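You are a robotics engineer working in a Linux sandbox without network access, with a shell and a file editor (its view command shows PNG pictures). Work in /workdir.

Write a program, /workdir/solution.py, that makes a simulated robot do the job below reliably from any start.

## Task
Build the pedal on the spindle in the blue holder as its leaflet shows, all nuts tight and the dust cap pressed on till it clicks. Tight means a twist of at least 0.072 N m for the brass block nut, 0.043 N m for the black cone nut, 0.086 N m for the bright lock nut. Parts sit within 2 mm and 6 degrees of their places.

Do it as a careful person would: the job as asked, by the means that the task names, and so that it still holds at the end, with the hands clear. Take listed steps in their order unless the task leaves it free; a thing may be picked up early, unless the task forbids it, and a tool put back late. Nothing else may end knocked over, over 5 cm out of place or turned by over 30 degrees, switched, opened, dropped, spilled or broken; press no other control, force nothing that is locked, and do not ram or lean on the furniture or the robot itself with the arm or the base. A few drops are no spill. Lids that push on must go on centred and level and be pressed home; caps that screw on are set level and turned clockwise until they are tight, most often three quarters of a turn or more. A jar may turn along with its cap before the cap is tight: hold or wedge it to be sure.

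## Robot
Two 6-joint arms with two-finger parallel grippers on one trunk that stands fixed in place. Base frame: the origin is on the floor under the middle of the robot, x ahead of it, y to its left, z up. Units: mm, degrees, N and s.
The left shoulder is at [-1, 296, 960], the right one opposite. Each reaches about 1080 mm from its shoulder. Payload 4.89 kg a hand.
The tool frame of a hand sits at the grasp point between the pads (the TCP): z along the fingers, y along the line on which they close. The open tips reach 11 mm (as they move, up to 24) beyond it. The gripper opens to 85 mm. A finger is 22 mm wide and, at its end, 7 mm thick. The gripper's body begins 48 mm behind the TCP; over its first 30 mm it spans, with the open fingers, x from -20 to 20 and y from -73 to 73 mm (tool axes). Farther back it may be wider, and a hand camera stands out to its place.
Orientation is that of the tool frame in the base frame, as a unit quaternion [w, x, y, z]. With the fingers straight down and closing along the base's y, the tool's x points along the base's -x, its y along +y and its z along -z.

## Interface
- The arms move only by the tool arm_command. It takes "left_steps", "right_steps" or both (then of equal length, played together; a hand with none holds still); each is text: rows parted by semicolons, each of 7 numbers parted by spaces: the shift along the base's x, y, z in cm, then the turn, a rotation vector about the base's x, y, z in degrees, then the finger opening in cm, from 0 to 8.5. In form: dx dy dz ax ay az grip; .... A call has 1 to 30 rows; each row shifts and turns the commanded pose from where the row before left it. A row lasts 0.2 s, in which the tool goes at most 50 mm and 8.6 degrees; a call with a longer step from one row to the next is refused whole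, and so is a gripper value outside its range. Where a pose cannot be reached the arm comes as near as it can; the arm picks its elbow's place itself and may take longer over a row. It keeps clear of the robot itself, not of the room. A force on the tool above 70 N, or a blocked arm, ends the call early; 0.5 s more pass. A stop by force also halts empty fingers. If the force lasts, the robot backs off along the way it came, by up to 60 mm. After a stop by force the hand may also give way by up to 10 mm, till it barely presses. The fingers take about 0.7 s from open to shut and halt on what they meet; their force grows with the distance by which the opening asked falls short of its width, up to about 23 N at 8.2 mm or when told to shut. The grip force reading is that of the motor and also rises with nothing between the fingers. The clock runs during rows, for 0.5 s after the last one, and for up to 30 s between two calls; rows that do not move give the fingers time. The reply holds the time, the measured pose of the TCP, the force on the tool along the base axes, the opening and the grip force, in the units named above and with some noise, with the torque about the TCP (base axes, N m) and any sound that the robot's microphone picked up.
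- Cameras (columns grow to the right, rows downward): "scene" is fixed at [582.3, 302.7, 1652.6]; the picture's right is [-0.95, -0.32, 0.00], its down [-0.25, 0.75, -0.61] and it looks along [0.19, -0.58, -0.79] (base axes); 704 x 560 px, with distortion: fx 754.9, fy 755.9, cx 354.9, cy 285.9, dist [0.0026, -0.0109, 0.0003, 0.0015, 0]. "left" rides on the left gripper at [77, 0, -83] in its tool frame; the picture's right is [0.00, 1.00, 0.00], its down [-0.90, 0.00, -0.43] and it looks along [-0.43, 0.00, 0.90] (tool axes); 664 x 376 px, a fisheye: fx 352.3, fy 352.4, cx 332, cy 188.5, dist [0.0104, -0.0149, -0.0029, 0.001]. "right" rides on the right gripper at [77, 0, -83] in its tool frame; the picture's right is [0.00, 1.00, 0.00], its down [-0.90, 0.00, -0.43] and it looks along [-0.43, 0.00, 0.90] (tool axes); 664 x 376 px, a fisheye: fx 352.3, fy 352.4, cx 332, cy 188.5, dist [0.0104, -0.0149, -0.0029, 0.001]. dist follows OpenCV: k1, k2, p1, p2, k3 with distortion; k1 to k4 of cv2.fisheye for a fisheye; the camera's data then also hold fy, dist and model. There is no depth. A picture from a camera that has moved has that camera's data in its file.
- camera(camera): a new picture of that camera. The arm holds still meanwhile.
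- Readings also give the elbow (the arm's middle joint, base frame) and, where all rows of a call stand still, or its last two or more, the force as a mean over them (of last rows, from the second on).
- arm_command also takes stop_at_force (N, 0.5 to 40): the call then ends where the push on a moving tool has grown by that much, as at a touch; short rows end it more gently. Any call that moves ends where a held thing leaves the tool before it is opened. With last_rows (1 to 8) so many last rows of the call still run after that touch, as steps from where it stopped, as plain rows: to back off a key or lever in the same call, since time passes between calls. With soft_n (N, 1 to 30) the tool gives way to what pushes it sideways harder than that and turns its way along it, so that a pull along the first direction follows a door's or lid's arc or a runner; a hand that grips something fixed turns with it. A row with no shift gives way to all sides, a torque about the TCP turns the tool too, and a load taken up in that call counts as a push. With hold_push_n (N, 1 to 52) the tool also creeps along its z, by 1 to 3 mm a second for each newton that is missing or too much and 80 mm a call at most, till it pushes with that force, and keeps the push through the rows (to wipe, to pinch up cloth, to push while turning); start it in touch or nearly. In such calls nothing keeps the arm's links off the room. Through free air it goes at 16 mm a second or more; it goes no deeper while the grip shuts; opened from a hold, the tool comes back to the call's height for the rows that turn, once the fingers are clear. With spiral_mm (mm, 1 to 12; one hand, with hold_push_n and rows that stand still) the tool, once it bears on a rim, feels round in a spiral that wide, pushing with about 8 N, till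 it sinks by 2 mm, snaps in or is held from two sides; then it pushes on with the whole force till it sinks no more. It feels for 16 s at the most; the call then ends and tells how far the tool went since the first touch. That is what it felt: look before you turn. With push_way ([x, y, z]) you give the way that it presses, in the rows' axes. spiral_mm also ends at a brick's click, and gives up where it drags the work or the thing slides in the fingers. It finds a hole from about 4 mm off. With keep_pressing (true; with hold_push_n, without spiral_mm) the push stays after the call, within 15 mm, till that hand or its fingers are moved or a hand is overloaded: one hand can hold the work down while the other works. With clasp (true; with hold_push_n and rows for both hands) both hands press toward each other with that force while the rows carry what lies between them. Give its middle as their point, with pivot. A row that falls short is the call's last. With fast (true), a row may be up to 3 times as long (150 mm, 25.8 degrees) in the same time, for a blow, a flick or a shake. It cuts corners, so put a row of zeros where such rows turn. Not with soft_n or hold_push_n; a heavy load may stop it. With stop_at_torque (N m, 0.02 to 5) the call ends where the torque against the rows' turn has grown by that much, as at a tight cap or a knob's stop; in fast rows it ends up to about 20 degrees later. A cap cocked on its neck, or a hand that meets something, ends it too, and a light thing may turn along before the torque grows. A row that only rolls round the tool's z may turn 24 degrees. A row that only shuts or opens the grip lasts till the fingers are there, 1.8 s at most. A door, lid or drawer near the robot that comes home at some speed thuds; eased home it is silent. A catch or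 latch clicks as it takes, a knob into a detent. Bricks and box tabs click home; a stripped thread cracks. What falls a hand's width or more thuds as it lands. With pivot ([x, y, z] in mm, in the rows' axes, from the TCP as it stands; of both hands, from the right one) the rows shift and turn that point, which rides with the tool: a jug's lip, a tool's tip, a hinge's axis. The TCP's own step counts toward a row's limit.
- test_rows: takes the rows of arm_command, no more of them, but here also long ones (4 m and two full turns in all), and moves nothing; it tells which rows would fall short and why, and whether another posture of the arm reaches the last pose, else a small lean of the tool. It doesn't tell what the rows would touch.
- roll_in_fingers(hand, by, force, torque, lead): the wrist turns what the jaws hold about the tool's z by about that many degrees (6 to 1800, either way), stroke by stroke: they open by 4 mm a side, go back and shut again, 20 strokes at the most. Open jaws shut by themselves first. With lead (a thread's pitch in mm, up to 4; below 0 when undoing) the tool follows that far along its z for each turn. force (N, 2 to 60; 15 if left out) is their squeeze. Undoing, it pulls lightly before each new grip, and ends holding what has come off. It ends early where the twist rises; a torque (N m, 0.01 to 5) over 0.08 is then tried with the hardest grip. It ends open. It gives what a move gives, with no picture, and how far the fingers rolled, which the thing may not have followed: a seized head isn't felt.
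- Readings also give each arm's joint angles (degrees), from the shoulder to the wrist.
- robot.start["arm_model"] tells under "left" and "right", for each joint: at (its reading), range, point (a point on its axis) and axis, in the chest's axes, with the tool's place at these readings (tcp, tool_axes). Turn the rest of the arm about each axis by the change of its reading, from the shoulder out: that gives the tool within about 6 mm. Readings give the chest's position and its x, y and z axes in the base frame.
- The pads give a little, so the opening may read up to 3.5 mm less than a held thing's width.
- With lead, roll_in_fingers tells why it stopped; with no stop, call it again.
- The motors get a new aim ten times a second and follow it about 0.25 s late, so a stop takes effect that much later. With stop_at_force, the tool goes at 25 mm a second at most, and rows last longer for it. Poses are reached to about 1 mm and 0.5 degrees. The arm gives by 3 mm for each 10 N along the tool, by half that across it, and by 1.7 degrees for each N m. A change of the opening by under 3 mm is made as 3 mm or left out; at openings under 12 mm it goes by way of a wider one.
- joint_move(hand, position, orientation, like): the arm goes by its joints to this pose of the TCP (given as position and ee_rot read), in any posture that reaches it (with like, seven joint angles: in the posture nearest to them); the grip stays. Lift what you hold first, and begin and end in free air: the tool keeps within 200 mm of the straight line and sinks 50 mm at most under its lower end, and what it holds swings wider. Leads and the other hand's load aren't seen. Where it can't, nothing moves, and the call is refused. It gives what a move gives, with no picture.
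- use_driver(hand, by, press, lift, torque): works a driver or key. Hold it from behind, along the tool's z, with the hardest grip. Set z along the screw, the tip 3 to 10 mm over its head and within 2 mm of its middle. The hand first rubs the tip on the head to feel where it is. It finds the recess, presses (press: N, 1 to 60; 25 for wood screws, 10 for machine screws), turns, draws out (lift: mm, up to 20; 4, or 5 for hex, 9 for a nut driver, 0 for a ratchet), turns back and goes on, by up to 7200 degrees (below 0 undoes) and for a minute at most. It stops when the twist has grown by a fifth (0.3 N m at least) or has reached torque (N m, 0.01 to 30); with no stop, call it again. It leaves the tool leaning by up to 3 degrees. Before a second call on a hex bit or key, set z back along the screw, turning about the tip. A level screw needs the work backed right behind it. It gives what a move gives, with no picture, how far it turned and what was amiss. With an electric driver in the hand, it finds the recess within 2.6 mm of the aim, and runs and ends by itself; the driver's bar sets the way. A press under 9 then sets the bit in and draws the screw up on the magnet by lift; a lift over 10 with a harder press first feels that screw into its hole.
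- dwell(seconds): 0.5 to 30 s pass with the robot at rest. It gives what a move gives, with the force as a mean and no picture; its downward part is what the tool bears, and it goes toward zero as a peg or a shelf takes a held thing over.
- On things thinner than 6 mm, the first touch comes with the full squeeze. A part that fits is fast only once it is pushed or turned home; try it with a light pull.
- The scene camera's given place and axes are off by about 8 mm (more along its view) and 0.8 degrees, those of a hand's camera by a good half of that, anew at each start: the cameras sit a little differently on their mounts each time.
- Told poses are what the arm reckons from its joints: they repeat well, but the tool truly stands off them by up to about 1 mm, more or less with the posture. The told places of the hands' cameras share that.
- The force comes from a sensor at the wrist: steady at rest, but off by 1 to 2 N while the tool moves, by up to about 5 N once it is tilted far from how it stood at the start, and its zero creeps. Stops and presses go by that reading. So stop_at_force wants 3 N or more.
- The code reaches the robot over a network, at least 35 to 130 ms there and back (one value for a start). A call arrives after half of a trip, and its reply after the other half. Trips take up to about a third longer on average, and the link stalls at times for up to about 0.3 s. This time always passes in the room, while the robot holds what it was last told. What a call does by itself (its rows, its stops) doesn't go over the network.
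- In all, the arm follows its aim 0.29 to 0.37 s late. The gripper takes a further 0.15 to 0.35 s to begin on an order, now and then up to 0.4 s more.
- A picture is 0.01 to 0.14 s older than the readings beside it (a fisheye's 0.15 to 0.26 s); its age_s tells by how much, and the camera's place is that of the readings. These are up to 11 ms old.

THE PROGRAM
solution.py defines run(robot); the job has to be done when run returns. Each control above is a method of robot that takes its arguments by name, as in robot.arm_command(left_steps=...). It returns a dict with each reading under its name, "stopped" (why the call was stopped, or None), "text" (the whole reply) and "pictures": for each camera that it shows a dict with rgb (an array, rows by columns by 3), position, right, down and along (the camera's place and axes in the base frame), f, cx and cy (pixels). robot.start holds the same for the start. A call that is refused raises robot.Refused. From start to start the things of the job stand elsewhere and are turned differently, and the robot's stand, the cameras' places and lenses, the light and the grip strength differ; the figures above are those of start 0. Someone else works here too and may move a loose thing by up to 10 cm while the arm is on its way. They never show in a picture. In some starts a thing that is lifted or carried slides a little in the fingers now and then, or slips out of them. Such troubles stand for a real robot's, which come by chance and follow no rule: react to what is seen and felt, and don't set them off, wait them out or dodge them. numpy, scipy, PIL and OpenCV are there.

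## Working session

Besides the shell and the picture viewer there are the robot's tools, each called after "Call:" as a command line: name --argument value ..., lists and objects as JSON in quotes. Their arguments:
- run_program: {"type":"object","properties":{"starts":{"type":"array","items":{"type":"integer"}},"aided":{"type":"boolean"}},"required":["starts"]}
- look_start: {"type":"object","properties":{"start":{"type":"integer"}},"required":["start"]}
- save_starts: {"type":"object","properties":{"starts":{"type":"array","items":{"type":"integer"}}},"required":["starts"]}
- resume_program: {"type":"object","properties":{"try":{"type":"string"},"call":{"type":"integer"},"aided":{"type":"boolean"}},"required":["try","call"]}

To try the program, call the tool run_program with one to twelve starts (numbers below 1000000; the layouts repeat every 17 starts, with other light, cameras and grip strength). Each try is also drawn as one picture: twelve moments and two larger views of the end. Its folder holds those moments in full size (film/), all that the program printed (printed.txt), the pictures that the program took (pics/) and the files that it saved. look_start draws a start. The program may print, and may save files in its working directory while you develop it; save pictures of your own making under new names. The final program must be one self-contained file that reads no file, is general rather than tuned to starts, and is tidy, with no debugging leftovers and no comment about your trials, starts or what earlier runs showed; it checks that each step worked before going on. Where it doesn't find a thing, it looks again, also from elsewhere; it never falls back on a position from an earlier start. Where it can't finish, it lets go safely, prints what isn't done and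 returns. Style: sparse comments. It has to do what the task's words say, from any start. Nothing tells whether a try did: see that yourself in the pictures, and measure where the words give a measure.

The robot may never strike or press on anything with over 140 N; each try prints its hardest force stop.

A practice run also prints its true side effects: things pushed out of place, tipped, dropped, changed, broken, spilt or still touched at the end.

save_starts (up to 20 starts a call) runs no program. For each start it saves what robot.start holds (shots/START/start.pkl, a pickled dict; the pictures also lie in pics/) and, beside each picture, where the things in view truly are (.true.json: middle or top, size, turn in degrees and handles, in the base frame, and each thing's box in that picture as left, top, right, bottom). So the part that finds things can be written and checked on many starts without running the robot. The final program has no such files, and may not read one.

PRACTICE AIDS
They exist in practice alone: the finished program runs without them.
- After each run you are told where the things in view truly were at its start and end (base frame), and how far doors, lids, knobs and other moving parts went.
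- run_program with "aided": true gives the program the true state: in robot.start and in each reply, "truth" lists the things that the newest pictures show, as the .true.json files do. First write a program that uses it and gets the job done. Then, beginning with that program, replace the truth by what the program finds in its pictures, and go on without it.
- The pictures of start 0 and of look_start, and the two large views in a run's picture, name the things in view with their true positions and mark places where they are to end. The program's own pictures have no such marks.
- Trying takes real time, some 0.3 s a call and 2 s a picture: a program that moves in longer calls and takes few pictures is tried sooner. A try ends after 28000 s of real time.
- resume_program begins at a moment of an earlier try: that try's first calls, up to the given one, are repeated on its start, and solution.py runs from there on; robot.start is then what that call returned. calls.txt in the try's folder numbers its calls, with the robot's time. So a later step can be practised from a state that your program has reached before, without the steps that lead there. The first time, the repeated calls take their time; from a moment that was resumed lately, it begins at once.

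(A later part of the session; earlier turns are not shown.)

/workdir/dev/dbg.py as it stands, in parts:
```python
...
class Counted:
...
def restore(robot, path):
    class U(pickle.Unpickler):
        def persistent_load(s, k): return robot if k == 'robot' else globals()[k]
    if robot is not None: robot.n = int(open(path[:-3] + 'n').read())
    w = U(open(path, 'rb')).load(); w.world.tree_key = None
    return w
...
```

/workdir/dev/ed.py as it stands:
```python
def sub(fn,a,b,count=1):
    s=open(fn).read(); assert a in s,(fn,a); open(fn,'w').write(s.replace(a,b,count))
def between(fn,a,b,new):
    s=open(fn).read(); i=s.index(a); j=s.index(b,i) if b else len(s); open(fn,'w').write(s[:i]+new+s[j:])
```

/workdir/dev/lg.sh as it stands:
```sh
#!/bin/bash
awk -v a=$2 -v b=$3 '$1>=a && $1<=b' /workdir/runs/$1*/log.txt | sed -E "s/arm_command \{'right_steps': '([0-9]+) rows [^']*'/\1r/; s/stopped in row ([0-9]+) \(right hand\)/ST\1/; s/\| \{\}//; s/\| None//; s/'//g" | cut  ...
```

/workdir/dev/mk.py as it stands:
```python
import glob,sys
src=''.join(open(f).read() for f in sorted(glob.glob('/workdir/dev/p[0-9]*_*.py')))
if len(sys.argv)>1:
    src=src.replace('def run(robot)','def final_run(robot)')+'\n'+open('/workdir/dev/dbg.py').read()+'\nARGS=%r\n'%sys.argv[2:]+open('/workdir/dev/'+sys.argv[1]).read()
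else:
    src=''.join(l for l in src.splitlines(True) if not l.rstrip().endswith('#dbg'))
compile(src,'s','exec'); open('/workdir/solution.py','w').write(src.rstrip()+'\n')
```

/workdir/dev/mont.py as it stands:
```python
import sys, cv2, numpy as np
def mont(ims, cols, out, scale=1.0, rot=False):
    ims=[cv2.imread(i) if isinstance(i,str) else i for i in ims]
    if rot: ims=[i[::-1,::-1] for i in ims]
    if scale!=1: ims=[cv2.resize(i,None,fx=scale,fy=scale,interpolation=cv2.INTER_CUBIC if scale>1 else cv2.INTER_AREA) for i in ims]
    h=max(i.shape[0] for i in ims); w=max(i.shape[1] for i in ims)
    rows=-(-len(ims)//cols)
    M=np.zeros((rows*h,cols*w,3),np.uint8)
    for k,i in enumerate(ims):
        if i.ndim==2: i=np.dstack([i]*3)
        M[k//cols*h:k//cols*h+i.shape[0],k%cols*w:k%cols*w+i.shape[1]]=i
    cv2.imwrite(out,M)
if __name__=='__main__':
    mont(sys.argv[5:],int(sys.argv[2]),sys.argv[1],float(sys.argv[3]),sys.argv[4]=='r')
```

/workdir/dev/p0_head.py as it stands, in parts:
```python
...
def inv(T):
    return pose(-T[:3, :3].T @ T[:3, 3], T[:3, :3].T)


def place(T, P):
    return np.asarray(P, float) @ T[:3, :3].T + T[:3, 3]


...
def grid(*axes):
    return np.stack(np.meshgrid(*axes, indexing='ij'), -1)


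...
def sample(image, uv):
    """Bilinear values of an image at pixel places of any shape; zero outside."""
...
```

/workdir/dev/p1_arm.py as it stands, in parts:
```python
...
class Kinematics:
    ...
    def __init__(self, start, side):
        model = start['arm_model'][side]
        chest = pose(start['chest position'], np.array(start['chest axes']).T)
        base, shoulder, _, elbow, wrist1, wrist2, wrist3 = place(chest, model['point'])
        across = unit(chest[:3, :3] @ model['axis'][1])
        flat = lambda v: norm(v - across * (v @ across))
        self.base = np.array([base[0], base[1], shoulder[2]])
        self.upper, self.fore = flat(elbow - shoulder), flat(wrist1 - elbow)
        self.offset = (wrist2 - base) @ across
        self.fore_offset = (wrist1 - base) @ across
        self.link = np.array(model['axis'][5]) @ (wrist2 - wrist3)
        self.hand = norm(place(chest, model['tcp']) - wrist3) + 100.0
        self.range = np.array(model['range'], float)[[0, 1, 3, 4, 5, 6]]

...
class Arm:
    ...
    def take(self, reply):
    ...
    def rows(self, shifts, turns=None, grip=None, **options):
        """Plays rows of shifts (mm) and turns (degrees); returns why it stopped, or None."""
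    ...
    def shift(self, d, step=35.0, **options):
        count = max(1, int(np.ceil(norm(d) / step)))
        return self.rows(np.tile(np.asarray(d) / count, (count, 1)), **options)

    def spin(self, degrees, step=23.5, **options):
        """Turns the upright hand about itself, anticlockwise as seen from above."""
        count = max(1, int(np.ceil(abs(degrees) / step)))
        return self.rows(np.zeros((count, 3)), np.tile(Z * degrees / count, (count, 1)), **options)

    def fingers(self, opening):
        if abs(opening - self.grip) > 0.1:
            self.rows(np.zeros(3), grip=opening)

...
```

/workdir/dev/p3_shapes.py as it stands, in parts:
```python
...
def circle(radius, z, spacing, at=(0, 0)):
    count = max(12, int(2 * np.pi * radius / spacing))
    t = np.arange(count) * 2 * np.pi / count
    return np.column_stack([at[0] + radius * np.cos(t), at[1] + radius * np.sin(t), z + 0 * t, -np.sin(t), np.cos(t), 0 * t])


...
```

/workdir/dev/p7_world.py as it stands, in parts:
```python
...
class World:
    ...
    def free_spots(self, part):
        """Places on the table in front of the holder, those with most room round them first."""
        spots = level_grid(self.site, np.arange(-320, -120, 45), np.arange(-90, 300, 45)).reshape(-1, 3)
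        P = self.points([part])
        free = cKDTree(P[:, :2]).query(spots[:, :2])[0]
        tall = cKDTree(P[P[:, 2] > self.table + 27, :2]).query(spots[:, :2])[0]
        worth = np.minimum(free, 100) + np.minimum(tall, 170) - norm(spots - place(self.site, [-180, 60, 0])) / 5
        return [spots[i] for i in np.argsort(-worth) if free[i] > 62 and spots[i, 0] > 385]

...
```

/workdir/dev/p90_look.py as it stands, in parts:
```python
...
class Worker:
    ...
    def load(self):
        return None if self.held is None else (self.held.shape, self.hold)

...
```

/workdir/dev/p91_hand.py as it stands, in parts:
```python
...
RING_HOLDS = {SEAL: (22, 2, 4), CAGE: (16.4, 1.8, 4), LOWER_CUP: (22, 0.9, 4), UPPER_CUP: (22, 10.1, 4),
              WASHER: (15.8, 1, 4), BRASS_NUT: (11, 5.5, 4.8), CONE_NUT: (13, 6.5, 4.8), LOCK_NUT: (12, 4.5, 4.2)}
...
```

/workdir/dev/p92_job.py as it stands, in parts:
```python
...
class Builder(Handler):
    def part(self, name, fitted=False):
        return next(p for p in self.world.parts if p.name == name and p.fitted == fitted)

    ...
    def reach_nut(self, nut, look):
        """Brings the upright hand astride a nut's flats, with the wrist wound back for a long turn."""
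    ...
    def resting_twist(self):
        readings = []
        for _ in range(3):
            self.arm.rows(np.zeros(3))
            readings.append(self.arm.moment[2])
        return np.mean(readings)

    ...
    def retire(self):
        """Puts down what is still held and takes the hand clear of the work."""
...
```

```bash
cd /workdir/dev; cat > t_edge.py <<'E'
from dv import *
ims=[]
for s in (0,1,5,13,14,16,4,8):
    p=json.load(open(f'/workdir/shots/{s}/pics/000_scene.json')); im=cv2.imread(f'/workdir/shots/{s}/pics/000_scene.png')
    R=np.array([p['right'],p['down'],p['along']]); o=np.array(p['position'])
    g=grid(np.arange(1300,100,-3.),np.arange(500,-900,-3.)); P=np.dstack([g,np.full(g.shape[:2],740.)])
    q=(P-o)@R.T; f=p.get('f',p.get('fx')); uv=q[...,:2]/q[...,2:]*f+[p['cx'],p['cy']]
    t=sample(im,uv).copy()
    for x in range(200,1300,100):
        cv2.putText(t,str(x),(0,(1300-x)//3+4),0,.4,(0,255,255)); 
        for y in range(-800,500,100): cv2.circle(t,((500-y)//3,(1300-x)//3),1,(0,255,255),-1)
    for y in range(-800,500,200): cv2.putText(t,str(y),((500-y)//3-10,12),0,.4,(0,255,255))
    cv2.putText(t,'L%d'%s,(400,390),0,.7,(0,0,255),2)
    ims.append(t)
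cv2.imwrite('/tmp/edge.png',np.vstack([np.hstack(ims[:4]),np.hstack(ims[4:])]))
E
python t_edge.py
```

```text
(no output)
```

View /tmp/edge.png

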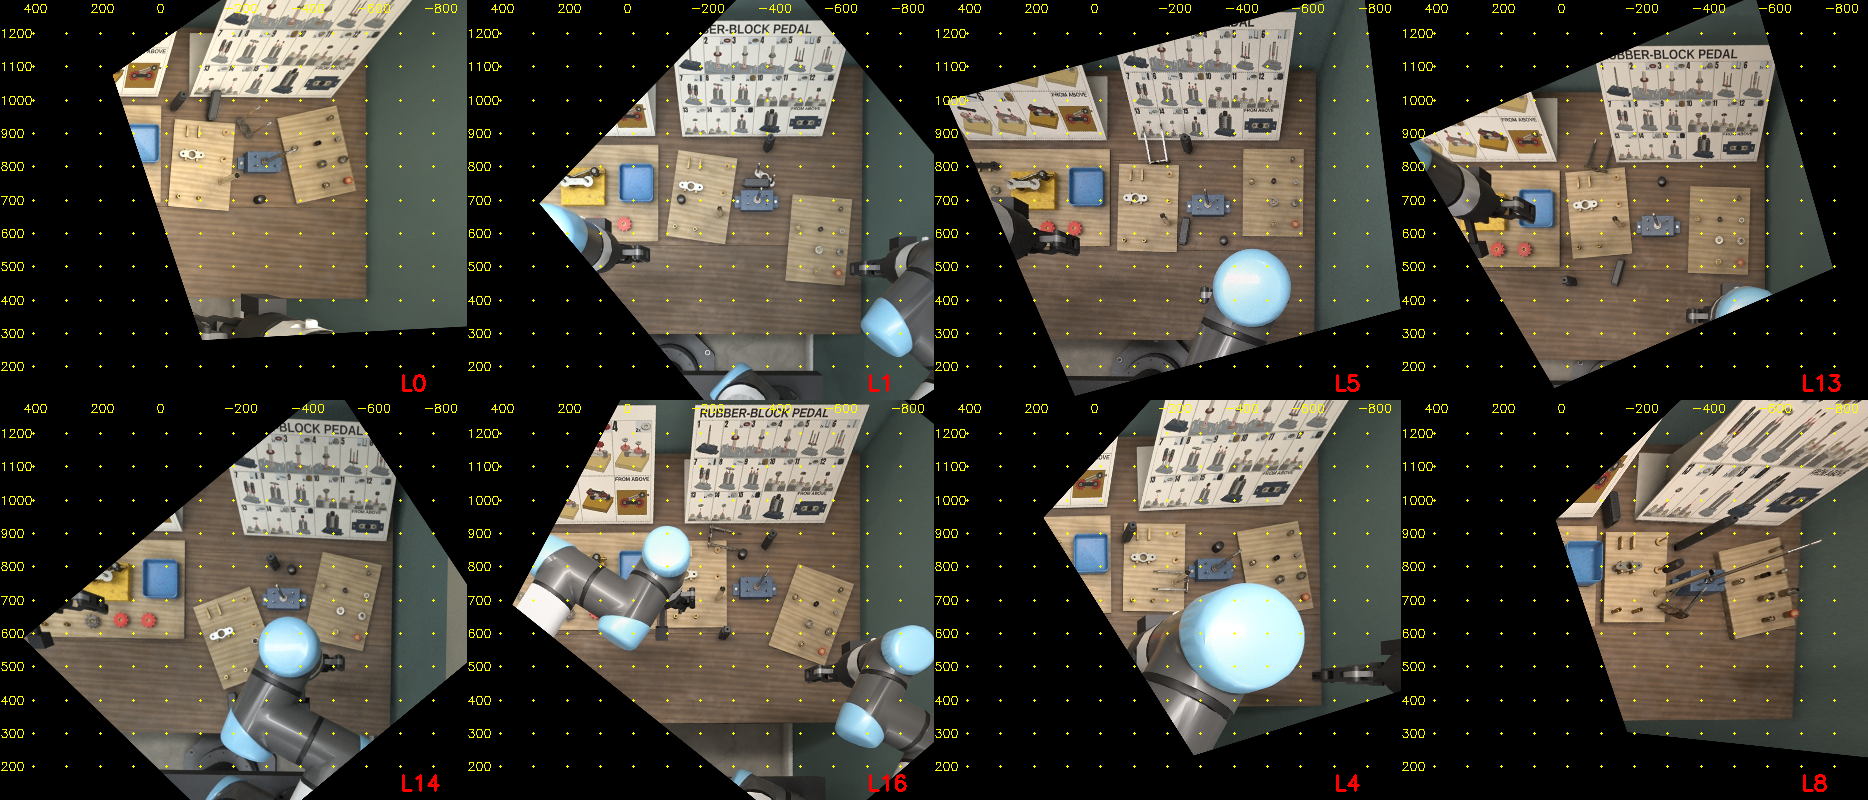

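```bash
cd /workdir/dev; cat t_plan.py | head -90; cat dbg.py
```

```text
from dv import *
import builtins
show=lambda *a,**k: None
def scene(s):
    fn=f'/workdir/dev/cache/scene{s}.pkl'
    class R: start=pickle.load(open(f'/workdir/shots/{s}/start.pkl','rb'))
    w=Builder(R()); world=w.world
    site,B=pickle.load(open(f'/workdir/dev/cache/site{s}.pkl','rb'))
    if not os.path.exists(fn):
        V,told,M=mv_mount(s)
        pickle.dump((M,[find_wall(V,site,side) for side in (-1,1)],find_leaflets(V,site)),open(fn,'wb'))
    w.mount,edges,world.leaflets=pickle.load(open(fn,'rb'))
    holder=site@pose(R=rz(90)); world.holder,world.site,world.table=holder,site,site[2,3]; world.fixed.append((HOLDER,holder))
    for side,edge in zip((-1,1),edges):
        if edge is not None:
            inward=-side*site[:3,1]; world.walls.append((inward,inward@site[:3,3]-edge))
    for (stands,parts),T in zip(BOARDS,B):
        world.boards.append(T); world.fixed+=[(BOARD,T),(stands,T)]; world.parts+=[Part(n,sh,T@at) for n,sh,at in parts]
    loose=[Part('frame',FRAME,None),Part('tread block',BLOCK,None),Part('tread block',BLOCK,None),Part('dust cap',CAP,None)]
    world.parts+=loose
    for p,T in zip(loose,pickle.load(open(f'/workdir/dev/cache/world{s}.pkl','rb'))): p.T=T
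    for p in loose:
        tidy_pose(p)
        if p.T[2,2]>.99: p.T=pose([*p.middle[:2],world.support(p.T[:3,3])],swing(p.T[:3,2],Z)@p.T[:3,:3])
    w.arm.T=world.site@pose([0,0,185],hand_rot(0))
    return w
def tidy_pose(p):
    if p.shape in REVERSIBLE and p.T[2,2]<0: p.T=p.T@end_for_end(p.shape)
    if p.shape in ROUND and abs(p.T[2,2])<.97: p.T=p.T@pose(R=rz(bearing(p.T[2,:2])))
class Dry(Builder):
    txt=''
    def go(w,T,opening):
        w.arm.grip=w.arm.width=opening; ok=w.route(T) is not None; w.arm.T=T
        w.txt+='' if ok else '!ROUTE'
    def locate(w,part): tidy_pose(part); part.doubtful=False
    def pick(w,part,g,opening,way):
        q=place(inv(g.G),part.shape.middle)-Z*pad_tip(g.width)
        w.txt+=' [%d w%g x%.0f d%.0f l%.0f]'%(g.pitch,g.width,q[0],-q[2],angle_between((part.T@g.G)[:3,2],-Z)); w.go(shifted(part.T@g.G,45*way),opening)
        w.arm.T=shifted(part.T@g.G,56*way+4*Z); w.held,w.hold,w.grasp=part,inv(g.G),g
    def drag(w,part,T,way,shift):
        w.txt+=' DRAG l%.0f'%angle_between(T[:3,2],-Z); w.go(shifted(T,40*way),0); part.T=shifted(part.T,shift); part.doubtful=True
        part.T=shifted(part.T,Z*(w.floor_under(part)-place(part.T,part.shape.rim)[:,2].min())); w.arm.T=shifted(T,shift+30*Z)
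    def set_down(w):
        part,g=w.held,w.grasp
        _,there,rest=w.way_to_rest(part,w.hold,g.width)
        w.txt+=' put%d>%d^%.0f'%(angle_between(there[:3,2],Z),angle_between(rest[:3,2],Z),place(there,part.shape.rim)[:,2].min()-w.world.table); w.go(shifted(there,28*Z)@g.G,g.width); part.T=rest; w.held=None; part.doubtful=True
        w.arm.T=shifted(there@g.G,-40*(there@g.G)[:3,2])
    def dry(w,step,part=None):
        part=part or w.part(step.name); seat,tip,base,top=w.target(step); w.txt=step.name.split()[-1]+'@%d'%angle_between(part.T[:3,2],Z)
        onward=lambda hold,width: w.way_down(part,hold,width,seat,top)
        try:
            w.fetch(part,onward); g=w.grasp
            _,spin,drop=onward(w.hold,g.width); seat=seat@spin; w.txt+=(' d%d'%drop if drop else ''); w.go(w.sighting(seat@g.G,w.world.table+SPINDLE_TOP+10-seat[2,3]),g.width)
            w.arm.T=shifted(seat@g.G,drop*Z-40*(seat@g.G)[:3,2])
        except Failed: w.txt+=' !NONE'
        w.held=None; part.T=shifted(seat,-THREAD*Z*bool(step.twist)); part.fitted=True
        return w.txt
P=builtins.print
if __name__=='__main__':
  for s in map(int,sys.argv[1:] or GOOD):
    builtins.print=lambda *a,**k: None
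    w=scene(s); w.__class__=Dry; out=[]; t0=time.time()
    for part in w.world.parts:
        if part.shape in (BLOCK,CAP) and part.T[2,2]<.97:
            w.txt='pre '+part.name
            try: w.fetch(part)
            except Failed: w.txt+=' !NONE'
            out.append(w.txt)
    w.world.parts.sort(key=lambda p:p.T[2,2]>.97)
    for step in STEPS:
        txt=w.dry(step)
        if '!' in txt or '@0' not in txt or 'put' in txt: out.append(txt)
    P(s,'%.0fs'%(time.time()-t0),' | '.join(out),flush=True)
import pickle, os, glob, time
np.set_printoptions(precision=2, suppress=True, linewidth=170, legacy='1.25')
class Counted:
    def __init__(s, robot, n=0, limit=300): s.__dict__.update(r=robot, n=n, left=limit, t0=time.time(), start=robot.start, Refused=robot.Refused)
    last = {}
    def __getattr__(s, k):
        f = getattr(s.r, k)
        def g(**kw):
            s.n += 1; s.left -= 1
            if s.left < 0 or time.time() - s.t0 > 16000: raise SystemExit('call or time limit')
            out = f(**kw)
            if k != 'camera':
                s.last = out
                odd = [l for l in out['text'].splitlines() if not l.startswith(('left', 'right', 'chest', 'clock')) and 'changed by as much' not in l and 'grew' not in l and 'torque' not in l and 'stops so far' not in l and 'arm so far' not in l]
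                if odd: print('  !!', s.n, odd)
                with open('log.txt', 'a') as fh:
                    fh.write('%d %.1f %s %s -> p %s w %s F %s M %s | %s | %s\n' % (s.n, out.get('clock', 0), k, {a: (b if not isinstance(b, str) else '%d rows %s' % (b.count(';') + 1, b[:50])) for a, b in kw.items()},
                        out.get('right_position'), out.get('right_gripper_width'), out.get('right_mean force', out.get('right_wrist_force')), out.get('right_moment'), out.get('stopped'),
                        {a: b for a, b in out.items() if not a.startswith(('left', 'right', 'chest')) and a not in ('text', 'pictures', 'clock', 'stopped', 'truth')}))
            return out
        return g
class _P(pickle.Pickler):
    def persistent_id(s, o):
        if isinstance(o, Counted): return 'robot'
        if isinstance(o, Shape):
            for k, v in globals().items():
                if v is o: return k
        if isinstance(o, type) and globals().get(o.__name__) is o and o.__module__ == __name__: return o.__name__
        return None
def save(w, name):
    with open('ck_%s.pkl' % name, 'wb') as f: _P(f).dump(w)
    print('CK', name, 'call', w.robot.n, getattr(w.robot, 'last', {}).get('clock'))
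    open('ck_%s.n' % name, 'w').write(str(w.robot.n))
def restore(robot, path):
    class U(pickle.Unpickler):
        def persistent_load(s, k): return robot if k == 'robot' else globals()[k]
    if robot is not None: robot.n = int(open(path[:-3] + 'n').read())
    w = U(open(path, 'rb')).load(); w.world.tree_key = None
    return w
def overlay(view,items,centre,half=40,S=5,gamma=.7,spacing=1.5):
    u=np.round(view.px(centre)).astype(int)
    A=np.array([[S,0,S*(half-u[0])],[0,S,S*(half-u[1])]],float)
    im=cv2.warpAffine(np.ascontiguousarray(view.rgb[:,:,::-1]),A,(int(2*half*S),int(2*half*S)),flags=cv2.INTER_CUBIC)
    im=(255*(im/255.)**gamma).astype(np.uint8)
    for k,(sh,T) in enumerate(items):
        P,_=sh.edges(place(inv(T),view.eye),spacing)
        for q in view.px(place(T,P))@A[:,:2].T+A[:,2]:
            cv2.circle(im,tuple(np.round(q*16).astype(int)),12,[(0,0,255),(0,255,0),(255,0,255),(255,255,0)][k%4],-1,cv2.LINE_AA,4)
    return im[::-1,::-1].copy()
SHOWN = [0]
def show(label, view, items, centre=None, half=None):
    sh, T = items[0]
    centre = place(T, sh.middle) if centre is None else centre
    half = half or int(np.clip(norm(sh.size) * 0.7 * 350 / norm(view.eye - centre) + 12, 40, 180))
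    im = overlay(view, items, centre, half, 180 / half, spacing=max(1.2, half / 35))
    cv2.putText(im, label, (3, 14), 0, .45, (0, 255, 255)); SHOWN[0] += 1
    cv2.imwrite('ov_%03d.png' % SHOWN[0], im)
```

```bash
cd /workdir; for s in 35 36 42 47; do echo "## $s"; awk '/^== nut1/{f=1} /^== cap/{f=0} f' runs/043_start$s/printed.txt | grep "^==\|twist\|True\|   nut" | grep -v "^  \(cap\|set\|pre\)" | awk '/^==/{print;next} /twist|True/{print prev; print} {prev=($1=="nut")?$0:""}' | grep -v "^$" | grep -v "^== \(cup2\|cage2\|washer\)" | cut -c1-90; done | head -150
```

```text
## 35
== nut1
   nut [-0.02 -0.17  0.  ] -2.0 0.64
  stroke 7 z 123.2 dz -0.8 300 True 11.2 [-0.1  0.9  1.6] 0.03
   nut [0.11 0.6  0.  ] 2.0 0.63
  twist [0.1  0.22] 0.02 11.2 11.2
  stroke 8 z 123.2 dz 0.0 6 True 11.2 [0.2 0.4 0.2] 0.24
== nut2
   nut [-0.15  0.    0.  ] -4.4 0.65
  stroke 7 z 123.2 dz -0.5 107 True 11.2 [ 0.2  0.6 -0.4] 0.01
   nut [ 0.96 -0.05  0.  ] 0.9 0.69
  twist [0.09 0.14 0.15 0.19] 0.02 10.8 11.2
  stroke 8 z 123.2 dz 0.0 14 True 11.2 [-0.7  0.1 -0.2] 0.21
== cone
   nut [ 0.11  0.08 -0.45] 3.7 0.52
  stroke 7 z 126.3 dz -0.5 39 True 13.1 [-0.5  0.4  0.3] 0.01
   nut [-0.04  0.    0.16] 3.4 0.55
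  twist [0.13 0.28] 0.02 13.1 13.1
  stroke 8 z 126.4 dz 0.0 6 True 13.1 [-0.9  0.3 -0.3] 0.3
== lock
   nut [-0.02 -0.01 -0.03] 1.0 0.54
  stroke 6 z 137.8 dz -0.7 278 True 12.0 [-0.1  0.2  0.4] -0.05
   nut [ 0.19  0.32 -0.01] -0.5 0.44
  twist [0.06 0.08 0.08 0.09 0.08 0.1  0.11] 0.027 12.0 12.3
  stroke 7 z 137.8 dz 0.0 24 True 12.3 [-0.6  0.  -0.3] 0.14
   nut [-0.29 -0.2   0.31] 2.7 0.51
  twist [0.11 0.13 0.12 0.15 0.15 0.14 0.16] 0.03 12.0 12.3
  stroke 8 z 138.0 dz 0.0 24 True 12.3 [ 1.4  3.4 -0.2] 0.19
   nut [0.09 0.02 0.17] 2.9 0.35
  twist [0.15 0.17 0.14 0.18 0.2 ] 0.03 12.0 12.3
  stroke 9 z 138.1 dz -0.1 17 True 12.3 [-2.   0.5  0.5] 0.23
## 36
== nut1
   nut [ 0.17 -0.42 -0.  ] -1.4 0.73
  stroke 7 z 123.2 dz -1.0 196 True 10.7 [ 0.5 -0.3  0.5] -0.01
   nut [-0.44  0.62  0.  ] 0.7 0.67
  twist [0.05 0.16 0.16] -0.003 11.1 11.5
  stroke 8 z 123.2 dz 0.1 10 True 11.5 [0.8 0.7 0.1] 0.16
== nut2
   nut [-0.12 -0.6  -0.  ] 5.5 0.63
  stroke 7 z 123.2 dz -1.0 121 True 11.1 [1.  0.2 0.9] -0.01
   nut [0.18 0.03 0.  ] -0.3 0.72
  twist [0.17 0.14] 0.003 11.1 11.5
  stroke 8 z 123.2 dz 0.0 7 True 11.5 [ 0.7 -0.6  0.6] 0.14
== cone
   nut [0.05 0.05 0.24] -1.7 0.49
  stroke 7 z 126.2 dz 0.1 43 True 12.9 [ 1.5 -0.5  0.4] -0.07
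   nut [-0.12 -0.01  0.35] -0.1 0.57
  twist [0.07 0.2 ] 0.003 12.9 13.3
  stroke 8 z 126.5 dz -0.1 6 True 13.3 [3.1 1.3 0.1] 0.2
== lock
   nut [ 0.05  0.05 -0.07] 3.3 0.62
  stroke 6 z 137.4 dz -1.3 291 True 11.8 [ 0.9 -0.7  0.7] -0.05
   nut [ 0.12  0.19 -0.02] 1.7 0.59
  twist [0.08 0.08 0.09 0.09 0.09 0.09 0.11] 0.003 11.8 12.6
  stroke 7 z 137.4 dz -0.1 24 True 12.6 [ 0.5 -0.6  1. ] 0.11
   nut [-0.12 -0.08  0.19] 3.8 0.56
  twist [0.09 0.12 0.13 0.12 0.15 0.14 0.16] -0.003 11.8 12.6
  stroke 8 z 137.5 dz -0.1 24 True 12.6 [ 1.5 -0.2  0.4] 0.16
   nut [-0.02 -0.09 -0.32] 3.2 0.57
  twist [0.12 0.14 0.14 0.05] 0.01 11.8 12.9
  stroke 9 z 137.1 dz 0.0 13 True 12.9 [ 0.2 -0.1  0.9] 0.06
   nut [-0.02 -0.08 -0.37] -6.9 0.6
  twist [0.15 0.13] 0.0 11.8 12.9
  stroke 10 z 136.8 dz 0.0 7 True 12.9 [ 0.4 -0.4  0.6] 0.13
## 42
== nut1
   nut [-0.47 -0.34 -0.  ] -0.5 0.66
  stroke 7 z 123.2 dz -0.3 48 True 11.2 [-0.4  0.1  1.3] -0.01
   nut [0.72 0.76 0.  ] 3.7 0.67
  twist [-0.01  0.08  0.13  0.16  0.19] 0.02 10.8 11.2
  stroke 8 z 123.2 dz -0.3 17 True 11.2 [-0.5 -0.4  1.7] 0.21
== nut2
   nut [0.14 0.01 0.  ] -4.9 0.65
  stroke 4 z 125.8 dz -0.2 14 True 10.8 [ 0.4 -0.5  1.7] 0.05
   nut [-0.07  0.22 -0.  ] 6.1 0.67
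  twist [0.01 0.03 0.01 0.01] -0.003 11.2 11.2
   nut [ 0.14 -0.58 -0.  ] -2.3 0.61
  stroke 8 z 123.2 dz -0.1 46 True 11.2 [-0.5 -0.2  2.1] -0.04
   nut [0.77 0.03 0.  ] -2.5 0.64
  twist [0.13 0.2 ] -0.007 11.2 11.2
  stroke 9 z 123.2 dz 0.0 6 True 11.2 [-0.5 -0.1  1.9] 0.19
== cone
   nut [-0.18 -0.13 -0.32] -2.2 0.6
  stroke 1 z 130.9 dz -0.1 16 True 13.2 [-0.3 -0.7  2.9] 0.01
   nut [0.26 0.08 0.62] -0.1 0.52
  twist [-0.   -0.    0.02  0.02] -0.007 12.8 12.8
   nut [-0.07 -0.06 -0.03] -1.6 0.58
  stroke 8 z 126.2 dz -0.1 36 True 12.8 [-0.3 -0.8  2.4] -0.06
   nut [0.07 0.   0.25] 1.8 0.56
  twist [0.05 0.18] 0.013 12.8 13.2
  stroke 9 z 126.4 dz 0.0 6 True 13.2 [-0.5 -0.3  2.2] 0.19
== lock
   nut [0.09 0.07 0.17] 0.2 0.62
  stroke 6 z 137.6 dz -1.0 272 True 12.0 [-0.1 -0.8  1.8] -0.07
   nut [-0.04 -0.1  -0.57] 0.9 0.53
  twist [0.07 0.07 0.06 0.08 0.08 0.08 0.1 ] 0.003 12.0 12.0
  stroke 7 z 137.0 dz 0.0 24 True 12.0 [ 0.1 -0.7  2.3] 0.1
   nut [0.17 0.15 0.92] 1.1 0.54
  twist [0.09 0.12 0.09 0.12 0.12 0.12 0.15] 0.017 12.0 12.4
  stroke 8 z 137.8 dz 0.0 24 True 12.4 [-1.2 -1.   2.8] 0.17
   nut [-0.29 -0.1   0.28] 4.8 0.46
  twist [0.12 0.18 0.18 0.18 0.17 0.19 0.15] 0.003 12.0 12.8
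  stroke 9 z 138.1 dz 0.0 24 True 12.8 [2.3 0.6 1.8] 0.15
   nut [-0.14 -0.24 -1.17] 10.9 0.45
  twist [0.13 0.16 0.2 ] 0.007 12.0 12.4
  stroke 10 z 136.9 dz 0.1 10 True 12.4 [-0.3  0.1  2.2] 0.21
## 47
== nut1
   nut [ 0.2   0.15 -0.  ] 0.4 0.55
  stroke 7 z 123.2 dz -0.4 221 True 11.1 [ 0.3 -0.1  0.8] -0.01
   nut [-0.86 -0.45  0.01] -1.1 0.65
  twist [0.15 0.14 0.14 0.12] 0.013 11.1 12.6
  stroke 8 z 123.2 dz -0.1 14 True 12.6 [ 0.3  0.1 -0.3] 0.13
   nut [-0.39  0.16  0.  ] 1.4 0.61
  twist [0.15 0.15 0.15] 0.01 10.7 11.8
  stroke 9 z 123.2 dz -0.1 10 True 11.8 [ 0.3  0.5 -0.7] 0.16
== nut2
   nut [-0.22  0.05  0.  ] -2.0 0.66
  stroke 7 z 123.2 dz -1.0 128 True 10.7 [-0.7  0.9  0.4] -0.06
   nut [-1.51 -0.2   0.  ] 0.6 0.67
  twist [0.08 0.18 0.19] 0.003 11.1 11.5
  stroke 8 z 123.2 dz -0.1 10 True 11.5 [ 0.5  0.6 -0.9] 0.19
== cone
   nut [-0.04 -0.04 -0.95] -1.6 0.52
  twist [-0.   -0.   -0.    0.01] 0.013 13.3 13.3
  stroke 7 z 125.2 dz -0.1 36 True 13.3 [1.7 0.3 0.6] -0.07
   nut [-0.06 -0.01  0.39] -1.3 0.55
  twist [0.08 0.08 0.17] 0.003 13.3 13.7
  stroke 8 z 125.6 dz 0.0 10 True 13.7 [3.5 2.2 0.5] 0.17
== lock
   nut [ 0.01  0.01 -0.23] 1.8 0.48
  stroke 6 z 137.1 dz -1.2 294 True 11.8 [0.  0.5 0.1] -0.05
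   nut [0.16 0.22 0.16] -3.8 0.43
  twist [0.09 0.1  0.1  0.1  0.12 0.13 0.12] 0.03 12.6 12.9
  stroke 7 z 137.2 dz -0.1 24 True 12.9 [0.2 0.  0. ] 0.15
   nut [-0.26 -0.12 -0.09] 8.9 0.53
  twist [0.09 0.12 0.15 0.14 0.14 0.14 0.13] 0.027 11.8 12.9
  stroke 8 z 137.1 dz 0.0 24 True 12.9 [ 2.1  2.8 -0.5] 0.16
   nut [-0.09 -0.06 -0.31] -17.4 0.52
  twist [0.16 0.13] 0.027 11.8 12.9
  stroke 9 z 136.8 dz 0.0 6 True 12.9 [0.  0.2 0.6] 0.16
```

```bash
cd /workdir/dev; cat > x6.py <<'E'
def run(robot):
    robot=Counted(robot,limit=420)
    w=restore(robot,glob.glob('/workdir/runs/043_start47/ck_lock.pkl')[0]); w.__class__=Builder; arm=w.arm; arm.take(robot.start); arm.clicked=False
    nuts=[w.part('lock nut',True)]+[p for p in w.world.parts if p.name=='brass nut'][:1]
    for nut in nuts:
        flats=RING_HOLDS[nut.shape][0]
        w.reach_nut(nut,True); arm.spin(-120,12)
        zero=w.resting_twist(); arm.fingers(flats-9); print(nut.name,'zero',zero,'gripped',w.resting_twist(),arm.width)
        for sign,count in ((1,26),(-1,34)):
            out=[]
            for k in range(count):
                arm.spin(sign*4); a=arm.moment[2]-zero; arm.rows(np.zeros((3,3))); out.append('%d:%.2f/%.2f/%.1f'%(4*k+4,a,arm.moment[2]-zero,arm.width))
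            print(sign,' '.join(out))
        arm.fingers(flats+7); arm.shift(36*Z,step=12)
    w.retire()
E
python mk.py x6.py
```

```text
(no output)
```

Call:
resume_program --try "043_start47" --call 953

```text
start 47: the program ran to its end; ended at 1975 s after 274 calls; force stops 0; side effects: none; picture: runs/044_start47/film.png
truly, at the start (base frame, mm): dust seal middle [517.0, -509.0, 759.0], turned -92.0 degrees; ball cage middle [519.0, -444.0, 759.0], turned -92.0 degrees; ball cage middle [646.0, -383.0, 759.0], turned -92.0 degrees; pedal cup middle [580.0, -511.0, 762.0], turned -92.0 degrees; pedal cup middle [582.0, -446.0, 758.0], turned -92.0 degrees; pedal cage frame middle [837.0, -91.0, 753.0], turned -102.0 degrees; chrome barrel middle [627.0, -153.0, 792.0], turned -85.0 degrees; tread block middle [460.0, -10.0, 781.0], turned -80.0 degrees; tread block middle [488.0, -146.0, 752.0], turned 74.0 degrees; outer end plate middle [688.0, -50.0, 759.0], turned -85.0 degrees; spindle washer middle [642.0, -513.0, 758.0], turned -92.0 degrees; brass block nut middle [561.0, -32.0, 761.0], turned -85.0 degrees; brass block nut middle [567.0, -91.0, 761.0], turned -85.0 degrees; black cone nut middle [644.0, -448.0, 761.0], turned -92.0 degrees; bright lock nut middle [707.0, -505.0, 760.0], turned -92.0 degrees; black dust cap middle [759.0, -276.0, 752.0], turned 125.0 degrees
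truly, at the end (base frame, mm): dust seal middle [625.0, -265.0, 772.0], turned -80.0 degrees; ball cage middle [625.0, -265.0, 776.0], turned -93.0 degrees; ball cage middle [625.0, -266.0, 863.0], turned -12.0 degrees; pedal cup middle [625.0, -265.0, 779.0], turned -93.0 degrees; pedal cup middle [626.0, -265.0, 860.0], turned -88.0 degrees; pedal cage frame middle [626.0, -266.0, 824.0], turned 87.0 degrees; chrome barrel middle [625.0, -265.0, 820.0], turned -86.0 degrees; tread block middle [627.0, -240.0, 820.0], turned -92.0 degrees; tread block middle [624.0, -292.0, 820.0], turned 88.0 degrees; outer end plate middle [626.0, -266.0, 862.0], turned 87.0 degrees; spindle washer middle [625.0, -265.0, 876.0], turned -43.0 degrees; brass block nut middle [624.0, -292.0, 868.0], turned -144.0 degrees; brass block nut middle [627.0, -240.0, 868.0], turned -170.0 degrees; black cone nut middle [625.0, -265.0, 871.0], turned -27.0 degrees; bright lock nut middle [625.0, -265.0, 881.0], turned -18.0 degrees; black dust cap middle [759.0, -276.0, 752.0], turned 125.0 degrees
3333333333333334 gripped -0.006666666666666667 11.8
1 4:-0.10/-0.02/11.8 8:-0.10/-0.03/12.6 12:-0.09/-0.02/12.6 16:-0.09/-0.03/11.8 20:-0.07/-0.02/11.8 24:-0.07/-0.01/11.8 28:-0.07/-0.03/11.8 32:-0.05/-0.01/11.8 36:-0.05/-0.02/11.8 40:-0.04/-0.01/11.8 44:-0.04/-0.01/11.8 48:-0.01/-0.01/11.8 52:-0.05/-0.02/11.8 56:-0.04/-0.02/11.8 60:-0.04/-0.01/11.8 64:-0.04/-0.01/11.8 68:-0.04/-0.01/11.8 72:-0.03/-0.00/11.8 76:-0.04/-0.02/11.8 80:-0.04/-0.01/11.8 84:-0.04/-0.00/11.8 88:-0.05/-0.02/11.8 92:-0.04/-0.01/11.8 96:-0.04/-0.00/11.8 100:-0.05/-0.02/11.8 104:-0.04/-0.01/11.8
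-1 4:0.06/0.04/11.8 8:0.05/0.05/11.8 12:0.05/0.03/11.8 16:0.05/0.04/11.8 20:0.06/0.05/11.8 24:0.06/0.04/11.8 28:0.06/0.05/11.8 32:0.06/0.04/11.8 36:0.06/0.06/11.8 40:0.07/0.06/11.8 44:0.06/0.04/11.8 48:0.06/0.05/11.8 52:0.06/0.04/11.8 56:0.07/0.04/11.8 60:0.05/0.04/11.8 64:0.07/0.04/11.8 68:0.08/0.04/11.8 72:0.08/0.04/11.8 76:0.10/0.05/11.8 80:0.11/0.06/11.8 84:0.10/0.06/11.8 88:0.11/0.06/11.8 92:0.13/0.07/12.6 96:0.13/0.07/12.6 100:0.15/0.08/12.6 104:0.16/0.08/12.6 108:0.17/0.09/12.6 112:0.19/0.10/12.6 116:0.16/0.07/12.9 120:0.16/0.07/12.9 124:0.15/0.08/13.3 128:0.15/0.08/13.7 132:0.14/0.08/13.7 136:0.12/0.06/13.7
   nut [-0.7  -0.68  0.  ] 6.1 0.65
brass nut zero 0.16333333333333333 gripped 0.03333333333333333 11.1
1 4:-0.14/-0.14/10.7 8:-0.30/-0.23/11.1 12:-0.31/-0.24/11.5 16:-0.29/-0.24/11.8 20:-0.27/-0.24/11.8 24:-0.21/-0.17/12.6 28:-0.23/-0.14/12.6 32:-0.16/-0.14/12.9 36:-0.29/-0.27/12.9 40:-0.29/-0.27/12.9 44:-0.16/-0.14/12.6 48:-0.15/-0.13/11.8 52:-0.05/-0.03/11.5 56:-0.07/-0.05/11.1 60:-0.17/-0.14/10.7 64:-0.17/-0.16/11.1 68:-0.26/-0.22/11.1 72:-0.30/-0.20/11.5 76:-0.28/-0.20/11.8 80:-0.26/-0.22/11.8 84:-0.27/-0.23/12.6 88:-0.25/-0.21/12.6 92:-0.23/-0.20/12.9 96:-0.21/-0.20/12.9 100:-0.19/-0.18/12.9 104:-0.17/-0.16/12.6
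-1 4:-0.10/-0.10/12.6 8:-0.03/-0.05/12.6 12:-0.04/-0.06/12.9 16:-0.07/-0.10/12.9 20:-0.08/-0.10/12.6 24:-0.12/-0.13/12.6 28:-0.14/-0.14/12.6 32:-0.15/-0.15/11.8 36:-0.23/-0.16/11.1 40:-0.12/-0.14/10.7 44:-0.10/-0.10/11.1 48:0.05/0.04/11.1 52:0.05/0.04/11.5 56:0.04/0.02/11.8 60:-0.00/-0.06/12.6 64:0.04/-0.07/12.6 68:-0.04/-0.08/12.6 72:-0.05/-0.08/12.9 76:-0.13/-0.13/12.9 80:-0.09/-0.10/12.6 84:-0.13/-0.14/12.6 88:-0.14/-0.14/12.6 92:-0.16/-0.16/11.8 96:-0.18/-0.17/11.1 100:-0.12/-0.14/10.7 104:-0.07/-0.10/11.1 108:0.03/0.03/11.1 112:0.05/0.03/11.5 116:0.04/0.02/11.8 120:0.01/-0.00/12.6 124:-0.00/-0.01/12.6 128:-0.03/-0.06/12.6 132:-0.05/-0.06/12.9 136:-0.07/-0.08/12.9
```

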